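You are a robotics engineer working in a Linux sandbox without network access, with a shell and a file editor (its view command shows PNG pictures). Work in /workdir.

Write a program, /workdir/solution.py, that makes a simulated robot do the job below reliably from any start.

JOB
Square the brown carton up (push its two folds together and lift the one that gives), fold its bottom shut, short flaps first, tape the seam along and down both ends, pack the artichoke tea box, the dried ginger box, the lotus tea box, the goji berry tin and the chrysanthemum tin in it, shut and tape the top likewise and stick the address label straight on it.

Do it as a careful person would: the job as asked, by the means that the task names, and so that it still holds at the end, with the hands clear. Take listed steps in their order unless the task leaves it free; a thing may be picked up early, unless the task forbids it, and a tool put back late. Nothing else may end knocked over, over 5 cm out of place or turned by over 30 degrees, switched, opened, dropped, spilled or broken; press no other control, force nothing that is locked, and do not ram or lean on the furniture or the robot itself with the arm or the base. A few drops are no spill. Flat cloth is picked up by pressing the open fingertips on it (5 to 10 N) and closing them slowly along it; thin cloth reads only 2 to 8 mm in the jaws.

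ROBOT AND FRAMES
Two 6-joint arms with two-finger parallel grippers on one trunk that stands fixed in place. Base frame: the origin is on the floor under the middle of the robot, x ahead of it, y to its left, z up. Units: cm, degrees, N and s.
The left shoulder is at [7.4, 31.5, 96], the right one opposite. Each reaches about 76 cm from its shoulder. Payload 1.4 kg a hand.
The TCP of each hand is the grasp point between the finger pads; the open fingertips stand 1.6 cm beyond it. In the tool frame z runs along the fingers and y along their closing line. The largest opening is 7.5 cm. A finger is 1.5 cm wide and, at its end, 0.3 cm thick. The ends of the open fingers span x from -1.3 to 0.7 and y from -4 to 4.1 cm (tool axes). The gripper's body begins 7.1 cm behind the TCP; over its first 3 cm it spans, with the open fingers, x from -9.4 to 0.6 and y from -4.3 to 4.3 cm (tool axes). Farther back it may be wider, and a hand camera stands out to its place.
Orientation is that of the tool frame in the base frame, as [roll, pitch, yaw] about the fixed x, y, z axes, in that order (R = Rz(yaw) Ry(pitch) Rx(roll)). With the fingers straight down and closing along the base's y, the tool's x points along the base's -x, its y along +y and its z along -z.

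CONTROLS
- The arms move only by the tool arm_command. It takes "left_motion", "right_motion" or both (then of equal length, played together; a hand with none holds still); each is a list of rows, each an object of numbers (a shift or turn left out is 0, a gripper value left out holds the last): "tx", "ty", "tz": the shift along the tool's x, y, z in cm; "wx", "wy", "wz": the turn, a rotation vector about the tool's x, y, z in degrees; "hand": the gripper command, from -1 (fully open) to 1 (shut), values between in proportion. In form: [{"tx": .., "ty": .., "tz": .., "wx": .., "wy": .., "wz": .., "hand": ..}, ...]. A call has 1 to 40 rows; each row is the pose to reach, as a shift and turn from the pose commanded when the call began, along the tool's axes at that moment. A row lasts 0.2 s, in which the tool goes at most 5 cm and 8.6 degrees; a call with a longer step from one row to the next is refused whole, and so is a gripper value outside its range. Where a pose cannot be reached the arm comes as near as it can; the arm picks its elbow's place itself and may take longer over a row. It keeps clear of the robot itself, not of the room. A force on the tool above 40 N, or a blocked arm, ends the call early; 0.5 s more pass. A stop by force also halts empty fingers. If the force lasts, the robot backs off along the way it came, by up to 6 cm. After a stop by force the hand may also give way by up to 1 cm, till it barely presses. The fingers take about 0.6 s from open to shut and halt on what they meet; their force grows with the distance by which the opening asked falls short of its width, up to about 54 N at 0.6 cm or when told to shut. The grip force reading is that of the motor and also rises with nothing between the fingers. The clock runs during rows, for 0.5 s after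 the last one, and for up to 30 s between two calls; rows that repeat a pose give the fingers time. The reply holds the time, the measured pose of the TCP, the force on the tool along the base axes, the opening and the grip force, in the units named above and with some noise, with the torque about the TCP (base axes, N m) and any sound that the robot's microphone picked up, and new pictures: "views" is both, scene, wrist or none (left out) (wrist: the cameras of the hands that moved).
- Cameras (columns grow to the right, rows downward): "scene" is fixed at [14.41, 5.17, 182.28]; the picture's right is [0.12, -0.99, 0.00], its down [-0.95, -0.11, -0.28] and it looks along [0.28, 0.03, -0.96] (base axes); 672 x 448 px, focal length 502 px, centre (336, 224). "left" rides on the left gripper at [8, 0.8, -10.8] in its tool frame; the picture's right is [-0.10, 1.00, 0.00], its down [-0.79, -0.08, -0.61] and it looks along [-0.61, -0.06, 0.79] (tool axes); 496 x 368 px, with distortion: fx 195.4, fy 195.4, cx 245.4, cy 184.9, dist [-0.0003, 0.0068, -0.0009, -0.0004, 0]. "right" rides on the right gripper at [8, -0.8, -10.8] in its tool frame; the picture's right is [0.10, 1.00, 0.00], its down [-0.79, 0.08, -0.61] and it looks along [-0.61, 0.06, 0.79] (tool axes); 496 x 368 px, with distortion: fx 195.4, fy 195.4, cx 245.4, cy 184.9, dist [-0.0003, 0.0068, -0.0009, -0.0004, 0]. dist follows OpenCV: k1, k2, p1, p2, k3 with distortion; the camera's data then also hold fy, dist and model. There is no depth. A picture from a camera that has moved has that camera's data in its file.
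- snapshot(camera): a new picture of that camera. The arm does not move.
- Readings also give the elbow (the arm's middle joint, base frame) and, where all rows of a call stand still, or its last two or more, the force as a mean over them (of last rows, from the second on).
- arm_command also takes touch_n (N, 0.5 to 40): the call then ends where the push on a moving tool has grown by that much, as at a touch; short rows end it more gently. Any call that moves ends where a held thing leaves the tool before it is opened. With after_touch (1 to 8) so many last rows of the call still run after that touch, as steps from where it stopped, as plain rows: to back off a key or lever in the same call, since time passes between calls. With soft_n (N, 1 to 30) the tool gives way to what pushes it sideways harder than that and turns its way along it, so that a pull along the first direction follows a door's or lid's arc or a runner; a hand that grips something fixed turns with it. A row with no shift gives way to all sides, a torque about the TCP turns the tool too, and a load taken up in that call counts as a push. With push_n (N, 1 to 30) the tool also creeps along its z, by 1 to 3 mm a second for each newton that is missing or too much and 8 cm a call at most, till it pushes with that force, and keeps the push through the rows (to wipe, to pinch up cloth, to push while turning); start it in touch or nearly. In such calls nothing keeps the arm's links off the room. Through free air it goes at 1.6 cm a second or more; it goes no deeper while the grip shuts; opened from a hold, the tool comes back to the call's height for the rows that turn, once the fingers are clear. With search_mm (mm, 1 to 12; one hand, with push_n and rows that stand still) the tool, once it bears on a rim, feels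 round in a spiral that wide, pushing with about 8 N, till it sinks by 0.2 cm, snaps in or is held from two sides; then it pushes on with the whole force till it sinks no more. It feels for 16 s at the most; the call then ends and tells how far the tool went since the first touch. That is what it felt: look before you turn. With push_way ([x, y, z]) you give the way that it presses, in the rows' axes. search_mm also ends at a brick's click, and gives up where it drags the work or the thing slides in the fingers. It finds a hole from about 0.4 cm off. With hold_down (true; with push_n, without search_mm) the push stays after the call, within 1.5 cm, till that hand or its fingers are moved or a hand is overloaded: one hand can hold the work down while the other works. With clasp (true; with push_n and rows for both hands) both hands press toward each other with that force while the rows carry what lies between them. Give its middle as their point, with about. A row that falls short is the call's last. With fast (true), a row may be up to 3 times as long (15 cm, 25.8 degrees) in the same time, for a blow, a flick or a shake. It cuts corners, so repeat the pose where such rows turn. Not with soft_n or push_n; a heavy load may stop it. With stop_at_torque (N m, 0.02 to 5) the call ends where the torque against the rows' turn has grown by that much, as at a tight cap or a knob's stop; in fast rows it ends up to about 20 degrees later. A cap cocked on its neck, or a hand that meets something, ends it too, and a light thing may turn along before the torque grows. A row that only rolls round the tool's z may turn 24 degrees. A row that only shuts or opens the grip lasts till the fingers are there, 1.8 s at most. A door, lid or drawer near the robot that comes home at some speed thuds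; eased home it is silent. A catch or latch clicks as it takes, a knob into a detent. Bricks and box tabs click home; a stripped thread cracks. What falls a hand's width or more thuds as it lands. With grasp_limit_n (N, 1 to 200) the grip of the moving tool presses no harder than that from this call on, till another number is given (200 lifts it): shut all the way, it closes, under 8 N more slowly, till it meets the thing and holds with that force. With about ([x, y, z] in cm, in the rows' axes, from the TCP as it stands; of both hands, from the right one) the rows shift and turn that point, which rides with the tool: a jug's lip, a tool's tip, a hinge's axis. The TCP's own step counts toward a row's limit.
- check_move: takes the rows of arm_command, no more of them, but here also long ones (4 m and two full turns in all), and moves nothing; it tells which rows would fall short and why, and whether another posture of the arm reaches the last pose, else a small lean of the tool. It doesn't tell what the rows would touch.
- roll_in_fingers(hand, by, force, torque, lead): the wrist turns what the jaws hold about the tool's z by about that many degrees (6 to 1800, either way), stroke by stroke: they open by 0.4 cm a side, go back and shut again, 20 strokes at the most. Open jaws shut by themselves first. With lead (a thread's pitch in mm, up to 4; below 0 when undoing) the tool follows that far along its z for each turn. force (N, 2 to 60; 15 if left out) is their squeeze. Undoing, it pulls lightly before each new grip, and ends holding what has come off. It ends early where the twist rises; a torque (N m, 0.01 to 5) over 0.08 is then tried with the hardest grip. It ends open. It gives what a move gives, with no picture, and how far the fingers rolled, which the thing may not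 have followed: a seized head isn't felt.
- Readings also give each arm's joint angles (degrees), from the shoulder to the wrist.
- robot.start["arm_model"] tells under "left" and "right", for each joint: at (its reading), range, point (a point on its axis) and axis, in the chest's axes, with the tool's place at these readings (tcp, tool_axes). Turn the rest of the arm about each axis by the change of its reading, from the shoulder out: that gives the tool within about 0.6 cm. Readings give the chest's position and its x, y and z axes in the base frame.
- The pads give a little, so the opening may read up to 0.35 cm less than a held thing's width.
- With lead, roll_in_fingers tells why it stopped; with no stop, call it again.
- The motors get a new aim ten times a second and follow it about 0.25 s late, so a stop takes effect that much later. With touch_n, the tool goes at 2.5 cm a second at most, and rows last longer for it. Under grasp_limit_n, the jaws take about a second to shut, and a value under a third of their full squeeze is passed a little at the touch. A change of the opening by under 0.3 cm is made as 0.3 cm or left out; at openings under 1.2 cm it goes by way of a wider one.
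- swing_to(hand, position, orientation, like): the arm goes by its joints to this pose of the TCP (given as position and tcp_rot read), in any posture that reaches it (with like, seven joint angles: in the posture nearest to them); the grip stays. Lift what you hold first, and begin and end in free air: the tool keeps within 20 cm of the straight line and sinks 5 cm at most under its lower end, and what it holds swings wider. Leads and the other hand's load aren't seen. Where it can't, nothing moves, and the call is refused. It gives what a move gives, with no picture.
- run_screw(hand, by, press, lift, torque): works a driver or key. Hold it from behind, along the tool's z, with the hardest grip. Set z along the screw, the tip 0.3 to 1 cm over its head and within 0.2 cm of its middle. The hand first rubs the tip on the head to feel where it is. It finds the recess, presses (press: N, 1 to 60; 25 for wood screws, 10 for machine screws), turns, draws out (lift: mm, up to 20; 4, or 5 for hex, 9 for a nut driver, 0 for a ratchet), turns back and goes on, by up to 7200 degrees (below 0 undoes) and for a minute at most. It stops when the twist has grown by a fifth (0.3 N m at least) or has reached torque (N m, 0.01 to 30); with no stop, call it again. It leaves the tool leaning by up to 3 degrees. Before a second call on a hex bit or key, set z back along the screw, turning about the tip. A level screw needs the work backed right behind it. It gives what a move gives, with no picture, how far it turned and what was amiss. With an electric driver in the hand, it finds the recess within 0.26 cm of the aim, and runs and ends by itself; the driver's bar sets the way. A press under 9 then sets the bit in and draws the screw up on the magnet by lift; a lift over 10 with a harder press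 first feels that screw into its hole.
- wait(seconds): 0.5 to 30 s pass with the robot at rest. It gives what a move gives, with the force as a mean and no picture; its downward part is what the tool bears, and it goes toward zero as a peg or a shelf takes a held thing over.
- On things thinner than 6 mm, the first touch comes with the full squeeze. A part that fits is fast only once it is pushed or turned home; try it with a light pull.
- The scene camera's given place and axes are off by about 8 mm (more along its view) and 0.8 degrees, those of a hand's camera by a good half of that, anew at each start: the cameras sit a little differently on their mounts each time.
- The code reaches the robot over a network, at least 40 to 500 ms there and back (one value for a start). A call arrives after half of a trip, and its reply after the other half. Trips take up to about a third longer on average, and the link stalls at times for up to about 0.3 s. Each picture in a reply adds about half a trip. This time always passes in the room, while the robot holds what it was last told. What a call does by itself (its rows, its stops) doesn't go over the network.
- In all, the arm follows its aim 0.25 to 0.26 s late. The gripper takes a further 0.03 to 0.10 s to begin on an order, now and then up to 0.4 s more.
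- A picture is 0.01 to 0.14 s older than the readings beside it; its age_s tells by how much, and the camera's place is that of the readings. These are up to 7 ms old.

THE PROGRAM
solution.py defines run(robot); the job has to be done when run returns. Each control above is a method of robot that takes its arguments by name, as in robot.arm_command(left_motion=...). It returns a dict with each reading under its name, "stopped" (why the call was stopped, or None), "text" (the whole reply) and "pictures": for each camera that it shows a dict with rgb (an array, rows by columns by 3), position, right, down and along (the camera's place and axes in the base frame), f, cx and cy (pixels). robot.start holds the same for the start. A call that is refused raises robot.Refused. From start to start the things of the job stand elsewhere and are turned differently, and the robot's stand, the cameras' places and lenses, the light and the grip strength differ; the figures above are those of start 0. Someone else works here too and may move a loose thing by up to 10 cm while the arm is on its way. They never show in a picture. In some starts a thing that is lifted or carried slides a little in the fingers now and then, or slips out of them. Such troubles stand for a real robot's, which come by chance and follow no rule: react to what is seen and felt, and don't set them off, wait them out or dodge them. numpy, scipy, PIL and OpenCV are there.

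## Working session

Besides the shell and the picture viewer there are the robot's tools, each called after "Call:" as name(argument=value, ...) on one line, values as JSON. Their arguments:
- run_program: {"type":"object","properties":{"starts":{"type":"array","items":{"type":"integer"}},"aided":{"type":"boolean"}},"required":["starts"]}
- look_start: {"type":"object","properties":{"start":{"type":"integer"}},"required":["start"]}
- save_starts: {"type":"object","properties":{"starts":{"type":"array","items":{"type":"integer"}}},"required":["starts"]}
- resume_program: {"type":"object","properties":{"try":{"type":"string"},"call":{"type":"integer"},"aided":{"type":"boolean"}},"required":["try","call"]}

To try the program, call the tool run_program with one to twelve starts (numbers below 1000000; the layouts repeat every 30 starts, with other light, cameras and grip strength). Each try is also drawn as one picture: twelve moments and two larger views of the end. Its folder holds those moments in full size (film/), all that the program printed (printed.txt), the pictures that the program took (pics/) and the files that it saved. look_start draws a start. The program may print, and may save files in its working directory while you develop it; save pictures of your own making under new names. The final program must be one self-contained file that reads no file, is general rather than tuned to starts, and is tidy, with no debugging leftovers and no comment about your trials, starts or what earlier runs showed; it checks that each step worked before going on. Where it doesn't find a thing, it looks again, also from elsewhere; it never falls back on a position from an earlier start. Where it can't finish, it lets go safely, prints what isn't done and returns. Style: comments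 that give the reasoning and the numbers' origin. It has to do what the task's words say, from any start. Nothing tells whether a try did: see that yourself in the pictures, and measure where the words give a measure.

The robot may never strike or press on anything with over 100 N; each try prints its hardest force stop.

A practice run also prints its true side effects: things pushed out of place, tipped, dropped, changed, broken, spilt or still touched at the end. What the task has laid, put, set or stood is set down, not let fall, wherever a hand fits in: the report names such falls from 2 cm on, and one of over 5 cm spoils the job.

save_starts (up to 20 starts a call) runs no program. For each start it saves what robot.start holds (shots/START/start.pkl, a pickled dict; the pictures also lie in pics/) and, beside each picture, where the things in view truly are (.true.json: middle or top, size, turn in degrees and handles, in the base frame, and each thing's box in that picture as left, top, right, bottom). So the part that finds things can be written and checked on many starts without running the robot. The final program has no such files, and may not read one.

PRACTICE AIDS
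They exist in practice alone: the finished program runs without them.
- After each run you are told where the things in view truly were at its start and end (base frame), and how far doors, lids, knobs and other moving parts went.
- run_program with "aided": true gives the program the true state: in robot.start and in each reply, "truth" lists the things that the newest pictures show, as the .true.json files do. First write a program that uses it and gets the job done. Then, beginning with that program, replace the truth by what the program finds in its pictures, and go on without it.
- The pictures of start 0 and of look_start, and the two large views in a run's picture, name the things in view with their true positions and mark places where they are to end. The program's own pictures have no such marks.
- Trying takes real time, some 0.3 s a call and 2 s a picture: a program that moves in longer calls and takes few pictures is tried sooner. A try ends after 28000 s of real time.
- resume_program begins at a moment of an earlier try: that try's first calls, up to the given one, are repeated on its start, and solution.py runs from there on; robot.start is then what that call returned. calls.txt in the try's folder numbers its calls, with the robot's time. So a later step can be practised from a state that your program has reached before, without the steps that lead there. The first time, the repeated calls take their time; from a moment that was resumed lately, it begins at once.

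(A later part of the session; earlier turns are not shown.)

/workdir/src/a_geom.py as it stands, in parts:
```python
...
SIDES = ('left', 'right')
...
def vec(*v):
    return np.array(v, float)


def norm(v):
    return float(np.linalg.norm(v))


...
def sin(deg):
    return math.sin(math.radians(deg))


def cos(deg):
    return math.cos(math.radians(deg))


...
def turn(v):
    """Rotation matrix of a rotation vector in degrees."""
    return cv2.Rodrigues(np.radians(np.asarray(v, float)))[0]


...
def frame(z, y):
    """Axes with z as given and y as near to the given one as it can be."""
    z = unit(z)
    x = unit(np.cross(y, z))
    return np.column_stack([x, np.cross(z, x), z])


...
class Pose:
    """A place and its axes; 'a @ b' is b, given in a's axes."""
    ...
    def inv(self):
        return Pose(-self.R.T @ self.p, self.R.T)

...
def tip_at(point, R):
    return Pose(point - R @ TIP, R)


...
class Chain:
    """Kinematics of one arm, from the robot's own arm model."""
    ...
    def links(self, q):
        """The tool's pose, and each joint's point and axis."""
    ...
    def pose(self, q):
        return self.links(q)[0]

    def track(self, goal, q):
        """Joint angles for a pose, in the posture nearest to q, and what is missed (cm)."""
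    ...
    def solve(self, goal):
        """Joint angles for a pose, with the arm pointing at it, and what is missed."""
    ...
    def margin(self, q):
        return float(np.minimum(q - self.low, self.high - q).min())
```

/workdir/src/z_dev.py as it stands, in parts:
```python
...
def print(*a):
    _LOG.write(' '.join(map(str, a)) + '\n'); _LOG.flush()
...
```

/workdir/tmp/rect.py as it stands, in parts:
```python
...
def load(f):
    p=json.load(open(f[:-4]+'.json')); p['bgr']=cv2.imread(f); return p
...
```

```bash
cd /workdir; cut -c1-150 runs/013_start29/log.txt | head -13;  cut -c1-150 runs/013_start89/log.txt | head -10; cut -c1-190 runs/013_start119/log.txt
```

```text
4 drag |l (49.7 3.7 75.0) e1.6 F[-4 2 4] |r (37.0 -20.1 75.2) e1.3 F[2 -4 8] 
C (47.1 -2.8 74.2) y-113 t0 bw=178 lw=2 (47.8 -3.0 74.0)
table (-13.7 1.0 0.6)
in (-11.9 1.1 1.3) C (47.3 -2.9 74.2) y-114 t0 bw=178 lw=2
land (-11.6 1.0 1.0)
pin (-12.0 0.8 0.7) C (47.3 -2.9 74.2) y-114 t0 bw=178 lw=2
16 touch |l (36.4 2.7 74.7) e0.4 F[1 0 13] |r (34.3 -25.7 74.6) e0.3 F[-4 -6 2] C (47.3 -2.9 74.2) y-114 t0 bw=178 lw=2
17 th10 |l (36.4 2.7 74.7) e0.4 F[-1 0 13] |r (34.4 -25.7 76.2) e0.3 F[-1 -4 -3] C (47.3 -2.9 74.2) y-114 t0 bw=172 lw=8
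18 th25 |l (36.4 2.7 74.7) e0.4 F[1 0 14] |r (34.7 -24.7 80.0) e0.4 F[-5 -6 -1] C (47.3 -2.9 74.2) y-114 t0 bw=157 lw=23
19 th45 |l (36.4 2.7 74.7) e0.4 F[1 0 13] |r (36.8 -20.4 84.8) e1.5 F[-1 -1 -1] C (47.3 -2.9 74.2) y-114 t0 bw=174 lw=6
20 th65 |l (36.4 2.7 74.7) e0.4 F[-1 -1 12] |r (38.6 -15.7 87.4) e2.1 F[-2 -2 0] C (47.3 -2.9 74.2) y-114 t0 bw=174 lw=6
21 th85 |l (36.4 2.7 74.7) e0.4 F[0 -2 12] |r (40.4 -11.2 88.4) e2.0 F[-4 -3 -1] C (47.3 -2.9 74.2) y-114 t0 bw=174 lw=6
24 shift |l (35.8 1.8 74.8) e3.6 F[5 3 13] |r (38.4 -15.6 88.3) e2.2 F[1 2 0] C (47.2 -3.4 74.2) y-114 t0 bw=174 lw=6
4 drag |l (49.7 3.6 75.0) e1.5 F[-9 4 6] |r (37.1 -20.1 75.2) e1.3 F[2 -3 7] 
C (47.7 -3.0 74.2) y-114 t0 lw=2 bw=178 (47.8 -3.0 74.0)
table (-13.6 5.0 0.7)
in (-11.8 4.9 1.4) C (48.0 -3.1 74.2) y-115 t0 lw=2 bw=178
land (-11.4 5.0 1.1)
pin (-11.7 4.8 0.7) C (48.2 -3.4 74.2) y-116 t0 lw=2 bw=178
16 touch |l (38.9 6.2 74.7) e0.4 F[1 -2 12] |r (34.5 -25.6 74.5) e0.3 F[-3 -4 0] C (48.3 -3.3 74.2) y-116 t0 lw=2 bw=178
17 th10 |l (38.9 6.2 74.7) e0.4 F[2 -2 11] |r (34.6 -25.5 76.3) e0.3 F[-2 -3 -3] C (48.3 -3.3 74.2) y-116 t0 lw=8 bw=172
18 th25 |l (38.9 6.2 74.7) e0.4 F[1 -4 10] |r (36.1 -22.8 80.5) e2.0 F[-3 -2 -1] C (48.3 -3.3 74.2) y-116 t0 lw=2 bw=178
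19 th45 |l (38.9 6.2 74.7) e0.4 F[2 -2 11] |r (37.5 -19.8 84.9) e2.3 F[-2 -1 -1] C (48.3 -3.3 74.2) y-116 t0 lw=2 bw=178
4 drag |l (41.9 4.9 75.1) e1.5 F[-3 4 6] |r (38.3 -21.7 75.3) e1.0 F[5 0 1] 
C (42.4 -1.8 74.2) y-93 t0 lw=2 bw=178 (40.8 -3.6 74.0)
TRY (30, 0, 30, 1.1, 2) (0.1 0.9 -0.2) (0.0 -1.1 0.1) 0.0 1.09
15 f13 |l (42.9 8.8 74.1) e0.6 F[2 10 2] |r (40.9 -27.5 76.8) e1.0 F[-1 -10 0] w1.02  7:2.0/1.8 10:2.0/2.0 13:9.7/2.2 
TRY (30, 0, 30, 0.7, 2) (-0.1 0.8 -0.2) (-0.0 -1.1 0.1) 0.0 0.6
27 f20 |l (42.6 8.6 74.2) e1.1 F[-1 17 0] |r (41.0 -27.0 77.0) e1.2 F[-1 -18 2] w0.48  7:2.0/2.0 10:2.0/2.2 13:2.0/2.2 16:2.0/2.3 20:11.0/2.6 
TRY (30, 0, 30, 1.5, 2) (0.1 0.7 -0.2) (0.1 -0.8 0.2) 0.0 1.48
39 f20 |l (42.6 8.1 74.4) e1.6 F[1 16 0] |r (40.9 -26.6 77.3) e1.9 F[1 -16 0] w1.62  7:2.0/2.0 10:2.0/2.3 13:2.0/2.5 16:3.1/2.6 20:7.7/2.6 
TRY (20, 0.5, 20, 1.9, 2) (0.1 1.0 -0.1) (0.1 -1.0 0.1) 0.59 1.9
50 f16 |l (42.2 8.6 74.3) e0.8 F[0 15 1] w0.48 |r (41.5 -28.3 76.6) e0.9 F[0 -14 0] w1.79  7:2.0/1.7 10:2.0/1.9 13:2.0/1.9 16:9.4/2.1 
TRY (20, 0, 20, 1.9, 2) (0.2 0.9 -0.1) (0.1 -0.9 0.1) 0.0 1.89
60 f13 |l (42.0 8.4 74.2) e0.8 F[1 11 2] |r (41.3 -28.3 76.6) e0.9 F[0 -12 -1] w1.82  7:2.0/1.8 10:2.0/1.9 13:9.5/2.1 
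TRY (20, 1, 20, 1.9, 2) (0.1 0.8 -0.1) (0.2 -0.9 0.1) 0.99 1.9
72 f20 |l (42.1 8.0 74.7) e1.7 F[-4 16 2] w1.13 |r (41.2 -27.7 76.9) e1.5 F[0 -17 -1] w1.76  7:2.0/1.8 10:2.0/2.0 13:2.0/2.1 16:2.0/2.2 20:3.7/2.4 
```

```bash
cd /workdir
python - <<'E'
import json,glob
for n in range(30):
    T={}
    for f in glob.glob('shots/%d/pics/*.true.json'%n):
        for t in json.load(open(f))['things']: T[t['name']]=t
    g=lambda k:('%5.1f %5.1f %4.0f'%(*T[k]['centre'][:2],T[k]['yaw']) if k in T else ' '*16)
    ins=T.get('brown carton inside')
    print('%2d'%n,'C',g('brown carton'),'G',g('red tape gun'),'F',g('label feeder'),'art',g('artichoke tea box'),'lot',g('lotus tea box'),'chr',g('chrysanthemum tin')[:11])
E
```

```text
 0 C  44.8   3.5  -79 G  39.3  34.0  -90 F  58.3 -30.7  -77 art  65.2  36.1  -91 lot  50.5  36.3  -91 chr  52.9  25.5
 1 C  36.8   4.4  -75 G  34.3  34.0  -90 F  49.2 -31.3 -127 art  60.1  35.8  -89 lot  45.3  35.5  -89 chr  48.2  24.8
 2 C  41.8   1.0  -90 G                  F                  art  49.6  37.0   -5 lot  48.4  22.2   -5 chr  59.4  23.9
 3 C  41.8   1.0  -90 G  34.3  29.0  -90 F  55.3 -31.5  -90 art  60.0  31.5  -90 lot  45.2  31.5  -90 chr  47.8  20.7
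 4 C  33.2   0.4  -82 G                  F                  art  55.2  30.5  -88 lot  40.4  30.1  -88 chr  43.3  19.4
 5 C  38.2   3.7  -80 G                  F                  art  60.0  36.5  -90 lot  45.2  36.5  -90 chr  47.8  25.7
 6 C  35.6   7.3  -83 G                  F                  art  55.0  41.5  -90 lot  40.2  41.5  -90 chr  42.8  30.7
 7 C  31.1   0.5  -84 G                  F                  art  55.0  31.5  -90 lot  40.2  31.5  -90 chr  42.8  20.7
 8 C  46.8   6.0  -90 G  39.3  34.0  -90 F  58.5 -26.3  -74 art  65.0  36.5  -90 lot  50.2  36.5  -90 chr  52.8  25.7
 9 C  42.3  -0.9  -78 G                  F                  art  65.0  31.5  -90 lot  50.2  31.5  -90 chr  52.8  20.7
10 C  46.8   6.0  -90 G  39.3  34.0  -90 F                  art  65.0  36.5  -90 lot  50.2  36.5  -90 chr  52.8  25.7
11 C  44.3  10.1  -81 G  39.3  39.0  -90 F                  art  65.0  41.5  -90 lot  50.2  41.5  -90 chr  52.8  30.7
12 C  46.8   1.1  -90 G  39.3  29.0  -90 F                  art  65.0  31.5  -90 lot  50.2  31.5  -90 chr  52.8  20.7
13 C  31.6   4.8  -83 G                  F                  art  55.3  35.0  -91 lot  40.5  35.2  -91 chr  42.9  24.4
14 C  41.4   4.6  -88 G                  F                  art  65.0  36.5  -90 lot  50.2  36.5  -90 chr  52.8  25.7
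15 C  39.7   0.4  -84 G  34.4  29.2  -90 F  50.3 -35.6  -66 art  60.0  31.5  -90 lot  45.2  31.5  -90 chr  47.8  20.7
16 C  46.8  11.0  -90 G  39.3  39.0  -90 F  60.3 -21.5  -90 art  65.0  41.5  -90 lot  50.2  41.5  -90 chr  52.8  30.7
17 C  41.7  -3.0  -88 G  34.3  25.3  -90 F  47.9 -36.6  -85 art  60.0  26.5  -90 lot  45.2  26.5  -90 chr  47.8  15.7
18 C  48.4  -0.9  -85 G  44.3  29.0  -90 F  58.9 -36.3 -116 art  70.0  31.5  -90 lot  55.2  31.5  -90 chr  57.8  20.7
19 C  41.6  -0.1  -81 G  38.8  30.2  -91 F  55.3 -34.5 -113 art  65.1  30.6  -88 lot  50.4  30.1  -88 chr  53.3  19.4
20 C  40.3  -2.7  -88 G                  F                  art  60.0  31.5  -90 lot  45.2  31.5  -90 chr  47.8  20.7
21 C  36.4   4.1  -84 G                  F                  art  55.0  36.5  -90 lot  40.2  36.5  -90 chr  42.8  25.7
22 C  41.8  11.0  -90 G  34.3  39.0  -90 F  55.3 -21.5  -90 art  60.0  41.5  -90 lot  45.2  41.5  -90 chr  47.8  30.7
23 C  41.0  -0.1  -75 G  34.3  29.0  -90 F  53.9 -31.1  -85 art  60.0  30.3  -90 lot  45.2  30.4  -90 chr  47.8  19.6
24 C                  G  39.3  29.0  -90 F  57.5 -32.2  -94 art  64.9  40.9  -90 lot  50.1  40.9  -90 chr  52.7  30.1
25 C  45.6  -1.7  -71 G                  F                  art  65.0  31.5  -90 lot  50.2  31.5  -90 chr  52.8  20.7
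26 C  46.8   1.0  -90 G                  F                  art  65.0  31.5  -90 lot  50.2  31.5  -90 chr  52.8  20.7
27 C  46.8   1.0  -90 G                  F                  art  65.0  31.5  -90 lot  50.2  31.5  -90 chr  52.8  20.7
28 C                  G  39.3  29.0  -90 F                  art  65.0  31.5  -90 lot  50.2  31.5  -90 chr  52.8  20.7
29 C  46.8   1.0  -90 G  39.3  29.0  -90 F  60.3 -31.5  -90 art  65.0  31.5  -90 lot  50.2  31.5  -90 chr  52.8  20.7
```

```bash
cd /workdir; cat > tmp/kin.py <<'E'
import pickle,numpy as np,itertools
exec(open('/workdir/src/a_geom.py').read())
_s=pickle.load(open('/workdir/shots/29/start.pkl','rb')); CH={h:Chain(_s,h) for h in SIDES}
def box(a,b): return np.array([[x,y,z] for x in(a[0],b[0]) for y in(a[1],b[1]) for z in(a[2],b[2])],float)
def parts(w):
    h=w/2; P=[]
    for s in(1,-1): P.append(np.array([[x,s*(h+t),1.6] for x in(-1.0,.6) for t in(0,.3)]+[[x,s*(h+t),-6.6] for x in(-7,.8) for t in(0,1.8)]))
    P+=[box((-9.4,-4.3,-10.1),(.6,4.3,-7.1)),box((-7.5,-3,-19.5),(-1.4,3,-10))]
    P.append(box((-2.1,-2.1,-2.4),(2.1,2.1,0))@np.array([[0,1,0],[-.79,0,-.61],[-.61,0,.79]])+[8,0,-10.8]); P.append(box((0,-1,-13.5),(8,1,-12)))
    return P
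def dense(P): return np.unique(np.vstack([P]+[(P[:,None]*t+P[None]*(1-t)).reshape(-1,3) for t in(.25,.5)]).round(1),axis=0)
_H={}
def balls(h,q,w=0,skip=2.5):
    if (w,skip) not in _H: g=np.vstack([dense(p) for p in parts(w)]); _H[w,skip]=g[g[:,2]<1.6-skip]
    T,P,A=CH[h].links(q); W=T@np.array([-4.45,0,-16.6]); g=T@_H[w,skip]
    return np.vstack([np.c_[g,np.zeros(len(g))]]+[[np.r_[a+(b-a)*t,r] for t in np.linspace(0,1,7)[k:]] for a,b,r,k in [(P[1],P[2],4.5,3),(P[2],P[3],4.5,0),(P[3],W,4.,0)]])
def dist(b,pose,e):
    d=abs(pose.inv()@b[:,:3])-e; return (np.linalg.norm(np.maximum(d,0),axis=1)+np.minimum(d.max(1),0)-b[:,3]).min()
def scene(dx=0,dy=0,gun=True):
    o=dict(feeder=([60.3,-31.5,77.75],[6,6,3.75]),label=([56,-31.5,81.5],[5.7,5,.3]),goods=([57.8,26.7,76.4],[9.9,8.7,2.4]),table=([60,0,72],[30,50,2]))
    if gun: o.update(roll=([40.4,25.3,76.9],[5.2,5.2,2.9]),nose=([35.3,17,76.9],[2.2,3.4,2.9]),handle=([37.5,38,76.9],[1.2,6.5,1.5]))
    o={k:(Pose(vec(*c)+[dx,dy,0]),vec(*e)) for k,(c,e) in o.items()}
    R=turn(17*Y); o['board']=(Pose(vec(68+dx,-6.7+dy,74)+R@vec(1,0,16),R),vec(1,21.5,16)); o['plate']=(Pose([4.5,0,87]),vec(12,42,2.5))
    return o
def path(h,poses,obst,w=0,extra=None):
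    q,e=CH[h].solve(poses[0]); m=99; worst=(99,''); Q=[]
    for i,p in enumerate(poses):
        q,e=CH[h].track(p,q); Q.append(q)
        if e>.1: return -e,(-9,'reach%d'%i),Q
        m=min(m,CH[h].margin(q)); b=balls(h,q,w)
        for k,(P,E) in list(obst.items())+(list(extra(i).items()) if extra else []): worst=min(worst,(round(dist(b,P,E),1),k))
    return m,worst,Q
E
cat > tmp/s1.py <<'E'
from kin import *
def clasp(h,c,yaw,g,b,cam):
    sg=1 if h=='left' else -1; t=vec(-cos(g),0,sin(g)); z=-sg*Y*cos(b)-t*sin(b); y=vec(sin(g),0,cos(g))*sg*cam
    return Pose(c,turn(yaw*Z))@tip_at(sg*11.35*Y,frame(z,y))
for yaw in(0,-20,-40):
  for h in SIDES:
    res=[]
    for g0,b0,b1,cam in itertools.product((0,10,20,30,40),(15,28,40),(15,28,40,50),(1,-1)):
        M=[]
        for dx,dy,x in((0,0,44),(-10,10,40),(5,-5,48)):
            for z0,z1 in((82,86.6),(82,80)):
                c=lambda z:vec(x,-6+dy,z)
                P=[clasp(h,c(z0),yaw,g0,b0,cam)]+[clasp(h,c(90),yaw,g0+90*t,b0+(b1-b0)*t,cam) for t in np.linspace(0,1,5)]+[clasp(h,c(z1),yaw,g0+90,b1,cam)]
                m,w,_=path(h,P,scene(dx,dy),3); M.append((min(m/4,w[0]),round(m),w))
                if M[-1][0]<-1: break
            if M[-1][0]<-1: break
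        res.append((min(M),(g0,b0,b1,cam)))
    res.sort(reverse=True); print(yaw,h,[(p,r[1],float(r[2][0]),r[2][1]) for r,p in res[:4]])
E
cd tmp; time python s1.py
```

```text
0 left [((30, 40, 40, -1), 7, -1.2, 'goods'), ((30, 15, 40, 1), 5, -1.4, 'goods'), ((30, 15, 28, 1), 5, -1.4, 'goods'), ((30, 15, 15, 1), 5, -1.4, 'goods')]
0 right [((10, 28, 15, -1), 4, -1.5, 'table'), ((10, 15, 15, -1), 4, -1.5, 'table'), ((10, 15, 15, 1), 1, -1.6, 'table'), ((20, 40, 15, -1), 4, -1.9, 'table')]
-20 left [((0, 15, 50, -1), 2, -2.1, 'roll'), ((0, 15, 40, -1), 2, -2.1, 'roll'), ((0, 15, 28, -1), 2, -2.1, 'roll'), ((0, 28, 50, -1), 8, -2.3, 'roll')]
-20 right [((40, 40, 28, 1), 13, 0.4, 'label'), ((40, 40, 15, 1), 8, -1.0, 'table'), ((40, 28, 50, 1), 0, -9.0, 'reach0'), ((40, 28, 40, 1), 0, -9.0, 'reach0')]
-40 left [((0, 40, 50, 1), 0, -9.0, 'reach2'), ((0, 40, 28, -1), -1, -9.0, 'reach3'), ((30, 40, 40, -1), -1, -9.0, 'reach2'), ((20, 40, 15, -1), -1, -9.0, 'reach2')]
-40 right [((40, 40, 50, 1), 23, -1.8, 'plate'), ((40, 40, 40, 1), 23, -1.8, 'plate'), ((40, 40, 28, 1), 21, -1.8, 'plate'), ((40, 40, 15, 1), 5, -1.8, 'plate')]
real	0m28.864s
user	0m28.802s
sys	0m0.088s
```

```bash
cd /workdir/tmp; cat > s1.py <<'E'
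from kin import *
import sys
def clasp(h,c,yaw,g,b,cam):
    sg=1 if h=='left' else -1; t=vec(-cos(g),0,sin(g)); z=-sg*Y*cos(b)-t*sin(b); y=vec(sin(g),0,cos(g))*sg*cam
    return Pose(c,turn(yaw*Z))@tip_at(sg*11.35*Y,frame(z,y))
for yaw,rot in((0,70),(-12,70),(-25,70),(-12,80)):
  for h in SIDES:
    res=[]
    for g0,b0,b1,cam in itertools.product((5,15,25,35),(28,40,50),(28,40,50),(1,-1)):
        M=[]
        for dx,dy,x in((0,0,43),(-10,10,40),(5,-5,46)):
                c=lambda z:vec(x,-7+dy,z)
                P=[clasp(h,c(83.5),yaw,g0,b0,cam)]+[clasp(h,c(91),yaw,g0+rot*t,b0+(b1-b0)*t,cam) for t in np.linspace(0,1,4)]+[clasp(h,c(80.5),yaw,g0+rot,b1,cam)]
                m,w,_=path(h,P,scene(dx,dy),2); M.append((min(m/4,w[0]),round(m),w))
                if M[-1][0]<-1: break
        res.append((min(M),(g0,b0,b1,cam)))
    res.sort(reverse=True); print(yaw,rot,h,*['%s %d %.1f %s;'%(p,r[1],float(r[2][0]),r[2][1]) for r,p in res[:4]])
E
time python s1.py
```

```text
0 70 left (35, 50, 50, 1) 10 3.3 goods; (35, 40, 50, 1) 13 1.8 roll; (35, 50, 50, -1) 1 0.7 nose; (35, 40, 50, -1) 1 0.7 nose;
0 70 right (25, 40, 40, -1) 4 -0.1 label; (25, 50, 50, 1) 3 -0.1 plate; (25, 50, 40, 1) 3 -0.1 label; (25, 50, 40, -1) 2 -0.1 label;
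-12 70 left (25, 50, 50, -1) 16 1.2 roll; (15, 28, 50, 1) 4 1.7 goods; (15, 50, 50, -1) 7 0.8 roll; (35, 40, 40, -1) 3 0.8 goods;
-12 70 right (35, 50, 50, 1) 8 3.0 plate; (35, 50, 40, 1) 8 3.0 plate; (35, 40, 50, 1) 11 1.1 plate; (35, 40, 40, 1) 11 1.1 plate;
-25 70 left (5, 50, 50, -1) 3 0.7 goods; (5, 50, 40, -1) 3 0.5 goods; (5, 40, 50, -1) 21 0.4 roll; (5, 40, 40, -1) 17 0.4 roll;
-25 70 right (35, 50, 50, 1) 18 0.5 plate; (35, 50, 40, 1) 18 0.5 plate; (35, 50, 28, 1) 18 0.5 plate; (35, 40, 50, 1) 11 -0.2 plate;
-12 80 left (15, 50, 50, -1) 7 0.8 roll; (25, 50, 40, -1) 3 0.8 goods; (15, 50, 40, -1) 5 0.7 goods; (15, 28, 40, 1) 11 0.6 roll;
-12 80 right (35, 40, 40, 1) 2 4.5 plate; (35, 50, 40, 1) 2 4.6 plate; (35, 50, 28, 1) 14 0.1 label; (35, 40, 28, 1) 11 0.1 label;
real	0m24.016s
user	0m23.980s
sys	0m0.108s
```

```bash
cd /workdir; ls; ls runs | tail -30
```

```text
__pycache__
exp
lg.sh
mk.sh
pics
runs
shots
solution.py
src
start0
tmp
007_start27
007_start29
009_start119
009_start149
009_start179
009_start209
009_start239
009_start269
009_start29
009_start299
009_start329
009_start359
009_start59
009_start89
010_start119
010_start149
010_start179
010_start29
010_start59
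010_start89
011_start119
011_start179
011_start29
011_start89
012_start119
012_start29
012_start89
013_start119
013_start29
013_start89
```

```bash
cd /workdir; cat src/a_geom.py src/b_move.py src/z_dev.py
```

```text
import math

import cv2
import numpy as np
from scipy.optimize import least_squares
from scipy.spatial.transform import Rotation

SIDES = ('left', 'right')
X, Y, Z = np.eye(3)


def vec(*v):
    return np.array(v, float)


def norm(v):
    return float(np.linalg.norm(v))


def unit(v):
    return np.asarray(v, float) / norm(v)


def sin(deg):
    return math.sin(math.radians(deg))


def cos(deg):
    return math.cos(math.radians(deg))


def wrap(deg, period=360):
    return (deg + period / 2) % period - period / 2


def heading(v):
    return math.degrees(math.atan2(v[1], v[0]))


def turn(v):
    """Rotation matrix of a rotation vector in degrees."""
    return cv2.Rodrigues(np.radians(np.asarray(v, float)))[0]


def turn_of(R):
    return np.degrees(Rotation.from_matrix(R).as_rotvec())


def nearest_rotation(M):
    u, _, vt = np.linalg.svd(M)
    return u @ vt


def frame(z, y):
    """Axes with z as given and y as near to the given one as it can be."""
    z = unit(z)
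    x = unit(np.cross(y, z))
    return np.column_stack([x, np.cross(z, x), z])


def tool(yaw=0, pitch=0, roll=0, spin=0):
    """Fingers down, then spun about themselves, raised to point ahead (pitch),
    leaned to point to the left (roll) and turned about the vertical (yaw)."""
    return turn(yaw * Z) @ turn(roll * X) @ turn(-pitch * Y) @ frame(-Z, Y) @ turn(spin * Z)


class Pose:
    """A place and its axes; 'a @ b' is b, given in a's axes."""

    def __init__(self, p=(0, 0, 0), R=None):
        self.p = np.array(p, float)
        self.R = np.eye(3) if R is None else R
        self.push = None

    def pushing(self, force, at=None):
        """This pose for a hand that is to push with a force (base axes) at a point of the tool."""
        pose = Pose(self.p, self.R)
        pose.push = (np.asarray(force, float), TIP if at is None else at)
        return pose

    def __matmul__(self, other):
        if isinstance(other, Pose):
            return Pose(self.p + self.R @ other.p, self.R @ other.R)
        return self.p + np.asarray(other, float) @ self.R.T

    def __add__(self, shift):
        return Pose(self.p + shift, self.R)

    def inv(self):
        return Pose(-self.R.T @ self.p, self.R.T)

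    def toward(self, other, share):
        return Pose(self.p + share * (other.p - self.p), self.R @ turn(share * turn_of(self.R.T @ other.R)))

    def gap(self, other):
        return norm(other.p - self.p), norm(turn_of(self.R.T @ other.R))


TIP = vec(0, 0, 1.6)  # the fingertips in the tool frame


def tip_at(point, R):
    return Pose(point - R @ TIP, R)


JOINTS = [0, 1, 3, 4, 5, 6]  # the third of the seven readings belongs to no joint


class Chain:
    """Kinematics of one arm, from the robot's own arm model."""

    def __init__(self, start, side):
        model, chest = start['arm_model'][side], np.array(start['chest position'])
        self.zero = np.array(model['at'])[JOINTS]
        self.low, self.high = np.array(model['range'])[JOINTS].T
        self.points = np.array(model['point'])[JOINTS] + chest
        self.axes = np.array([unit(model['axis'][j]) for j in JOINTS])
        self.tcp = Pose(np.array(model['tcp']) + chest, nearest_rotation(np.array(model['tool_axes']).T))

    def links(self, q):
        """The tool's pose, and each joint's point and axis."""
        R, t, points, axes = np.eye(3), np.zeros(3), [], []
        for point, axis, angle in zip(self.points, self.axes, q - self.zero):
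            points.append(R @ point + t)
            axes.append(R @ axis)
            Q = turn(axis * angle)
            t, R = t + R @ (point - Q @ point), R @ Q
        return Pose(t, R) @ self.tcp, np.array(points), np.array(axes)

    def pose(self, q):
        return self.links(q)[0]

    def track(self, goal, q):
        """Joint angles for a pose, in the posture nearest to q, and what is missed (cm)."""
        q = np.array(q, float)
        for _ in range(40):
            now, points, axes = self.links(q)
            miss = np.r_[goal.p - now.p, 20 * np.radians(turn_of(goal.R @ now.R.T))]
            if norm(miss) < 0.02:
                break
            jac = np.vstack([np.cross(axes, now.p - points).T, 20 * axes.T])
            step = np.degrees(jac.T @ np.linalg.solve(jac @ jac.T + 0.3 * np.eye(6), miss))
            q = np.clip(q + step * min(1, 20 / abs(step).max()), self.low, self.high)
        return q, norm(miss)

    def solve(self, goal):
        """Joint angles for a pose, with the arm pointing at it, and what is missed."""
        base = -heading(goal @ vec(-4.4, 0, -16.6) - self.points[0])
        best = None
        for wrist in ((30, 90, 0), (-30, 90, 90), (-30, 90, -90)):
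            found = self.track(goal, [base, 30, 100, *wrist])
            if best is None or found[1] < best[1]:
                best = found
            if best[1] < 0.05:
                break
        return best

    def margin(self, q):
        return float(np.minimum(q - self.low, self.high - q).min())


# The joints act as springs (N m per radian; from how far the tool gives under a known force).
STIFFNESS = vec(80, 80, 80, 10, 10, 10)
ROW_S = 0.2


class Arms:
    """Moves the arms to poses in the base frame. The joints are soft, so the pose sent (the
    aim) lies beyond the pose wanted (the goal) by what the push and the load will bend them."""

    def __init__(self, robot, start):
        self.robot = robot
        self.chain = {s: Chain(start, s) for s in SIDES}
        self.reply = robot.start
        self.goal = {s: self.pose(s) for s in SIDES}
        self.aim = dict(self.goal)
        self.load = dict.fromkeys(SIDES)  # weight as an upward force, and its point in the tool frame

    def call(self, control, **args):
        reply = getattr(self.robot, control)(**args)
        if control != 'snapshot':
            self.reply = reply
        return reply

    def pose(self, side):
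        angles = self.reply[side + '_tcp_rot']
        return Pose(self.reply[side + '_position'], Rotation.from_euler('xyz', angles, degrees=True).as_matrix())

    def tip(self, side):
        return self.pose(side) @ TIP

    def joints(self, side):
        return np.array(self.reply[side + '_joint angles'])[JOINTS]

    def width(self, side):
        return self.reply[side + '_width']

    def aims(self, side, goals):
        chain, q, aims = self.chain[side], self.joints(side), []
        for goal in goals:
            pushes = [push for push in (goal.push, self.load[side]) if push]
            if pushes:
                q, _ = chain.track(goal, q)
                now, points, axes = chain.links(q)
                torque = sum(np.cross(axes, (now @ at - points) / 100) @ force for force, at in pushes)
                goal = chain.pose(q + np.degrees(torque / STIFFNESS)) @ now.inv() @ goal
            aims.append(goal)
        return aims

    def move(self, speed=20, spin=40, opening=None, rest=0, **args):
        """Straight lines through the poses given as left= and right= (cm/s, degrees/s).
        Returns why the robot stopped, or None."""
        goals = {s: args.pop(s) for s in SIDES if s in args}
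        goals = {s: [g] if isinstance(g, Pose) else g for s, g in goals.items()}
        ways = {s: self.aims(s, g) for s, g in goals.items()}
        rows = {s: [self.aim[s]] for s in ways}
        for k in range(max(map(len, ways.values()))):
            legs = {s: (rows[s][-1], way[min(k, len(way) - 1)]) for s, way in ways.items()}
            far, round_ = np.max([a.gap(b) for a, b in legs.values()], axis=0)
            count = max(1, math.ceil(max(far / speed, round_ / spin) / ROW_S - 1e-6))
            for s, (a, b) in legs.items():
                rows[s] += [a.toward(b, (i + 1) / count) for i in range(count)]
        rows = {s: r[1:] + r[-1:] * rest for s, r in rows.items()}
        for first in range(0, len(next(iter(rows.values()))), 40):
            part = {s: r[first:first + 40] for s, r in rows.items()}
            motions = {s + '_motion': [self.row(s, p, opening) for p in part[s]] for s in part}
            reply = self.call('arm_command', **motions, **args)
            for s in part:
                self.goal[s], self.aim[s] = goals[s][-1], part[s][-1]
                if reply['stopped'] or s + ' hand out of reach' in reply['text']:
                    self.goal[s] = self.pose(s)
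                    self.aim[s], = self.aims(s, [self.goal[s]])
            if reply['stopped']:
                return reply['stopped']
        return None

    def row(self, side, pose, opening):
        step = self.aim[side].inv() @ pose
        row = dict(zip(('tx', 'ty', 'tz', 'wx', 'wy', 'wz'), map(float, np.r_[step.p, turn_of(step.R)].round(4))))
        if opening and side in opening:
            row['hand'] = float(np.clip(1 - 2 * opening[side] / 7.5, -1, 1))
        return row

    def grip(self, side, opening, **args):
        return self.move(**{side: self.goal[side]}, opening={side: opening}, rest=2, **args)

    def by_joints(self, side, *goals):
        """Poses along the way on which the joints turn evenly from goal to goal."""
        chain, way = self.chain[side], [self.goal[side]]
        q, _ = chain.track(way[0], self.joints(side))
        for goal in goals:
            end, _ = chain.solve(goal)
            fine = [chain.pose(q + t * (end - q)) for t in np.linspace(0, 1, 81)[1:]]
            for pose, after in zip(fine, fine[1:]):
                far, round_ = way[-1].gap(after)
                if far > 3.8 or round_ > 7.5:
                    way.append(pose)
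            way.append(goal)
            q = end
        return way[1:]

    def travel(self, opening=None, **goals):
        ways = {s: self.by_joints(s, *([g] if isinstance(g, Pose) else g)) for s, g in goals.items()}
        return self.move(**ways, opening=opening)

# ---------------- development layer ----------------
import json, time, os
np.set_printoptions(suppress=True, linewidth=200)
_LOG = open('log.txt', 'w'); _DAT = open('dat.jsonl', 'w')
def print(*a):
    _LOG.write(' '.join(map(str, a)) + '\n'); _LOG.flush()
FP = {29: [20.4, 2.1, 185], 59: [14, 56.4, 167.4], 89: [26, 3.5, 181.4], 119: [17.9, -17, 178.9], 149: [16, 36.9, 176.8], 179: [17.2, 1.3, 182.7], 209: [24.4, -20.2, 177.9], 239: [30.6, -62.7, 146.9], 269: [15, -59.6, 194.8], 299: [10.7, 29.4, 207.9], 329: [21.9, 15.8, 183.9], 359: [21.5, 1.5, 181.6]}
def variant(robot):
    c = np.array(robot.start['pictures']['scene']['position'])
    return int(np.argmin([norm(c - p) for p in FP.values()]))
def f1(v): return '(' + ' '.join('%.1f' % x for x in v) + ')'
class Dev(Arms):
    def __init__(s, robot, start=None):
        super().__init__(robot, start or robot.start); s.n = 0; s.T = {}; s.take(robot.start)
    def take(s, r):
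        s.new = {t['name'].replace('brown carton ', ''): t for t in r.get('truth', [])}; s.T.update(s.new)
    def call(s, control, **kw):
        s.n += 1; r = super().call(control, **kw); s.take(r)
        extra = [l[:150] for l in r['text'].split('\n') if l and not l.startswith(('left_', 'right_', 'chest', 'clock', 'left joints', 'right joints', 'stopped'))]
        if control != 'snapshot' and (extra or r['stopped']): print('   >>', s.n, (r['stopped'] or '')[:80], *[e for e in extra if 'stops so far' not in e])
        return r
    def snap(s, *cams):
        for c in cams: r = s.call('snapshot', camera=c)
        return r
    def show(s, tag='', hands=SIDES, more=''):
        _DAT.write(json.dumps(dict(n=s.n, tag=tag, cmd={h: [s.aim[h].p.tolist(), s.aim[h].R.tolist()] for h in SIDES}, r={k: v for k, v in s.reply.items() if k not in ('pictures', 'text', 'arm_model')})) + '\n'); _DAT.flush()
        o = '%d %s' % (s.n, tag)
        for h in hands:
            o += ' |%s %s e%.1f F%s' % (h[0], f1(s.tip(h)), s.pose(h).gap(s.goal[h])[0], str(np.round(s.reply[h + '_wrist_force']).astype(int).tolist()).replace(',', ''))
            if 0.1 < s.width(h) < 7.3: o += ' w%.2f' % s.width(h)
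        print(o, more)
        if hasattr(type(s.robot), 'mark'): s.robot.mark(tag)
    def carton(s):
        c = s.T.get('brown carton')
        return 'C ' + ('%s y%.0f t%.0f ' % (f1(c['centre']), c['yaw'], c['tilt']) if c else '') + ' '.join('%s=%.0f' % (''.join(w[0] for w in n.split()), t['now']) for n, t in s.T.items() if 'now' in t and ('wall' in n and n in s.new or 'flap' in n and abs(t['now']) > 1))
    def thing(s, name):
        t = s.T.get(name)
        return '' if not t else '%s y%.0f t%.0f z%s %s' % (f1(t['centre']), t['yaw'], t['tilt'], f1(t['foot_top_z']), f1(t['handles'][0]) if 'handles' in t else '')
def look_pose(side, place, target, down):
    sg = 1 if side == 'left' else -1
    Rc = nearest_rotation(np.column_stack([[-0.10 * sg, 1, 0], [-0.79, -0.08 * sg, -0.61], [-0.61, -0.06 * sg, 0.79]]))
    return Pose(place, frame(vec(*target) - place, down)) @ Pose([8, 0.8 * sg, -10.8], Rc).inv()
def run(robot):
    try: main(robot)
    except Exception:
        import traceback; print(traceback.format_exc()[-900:])
        if hasattr(type(robot), 'mark'): raise
```

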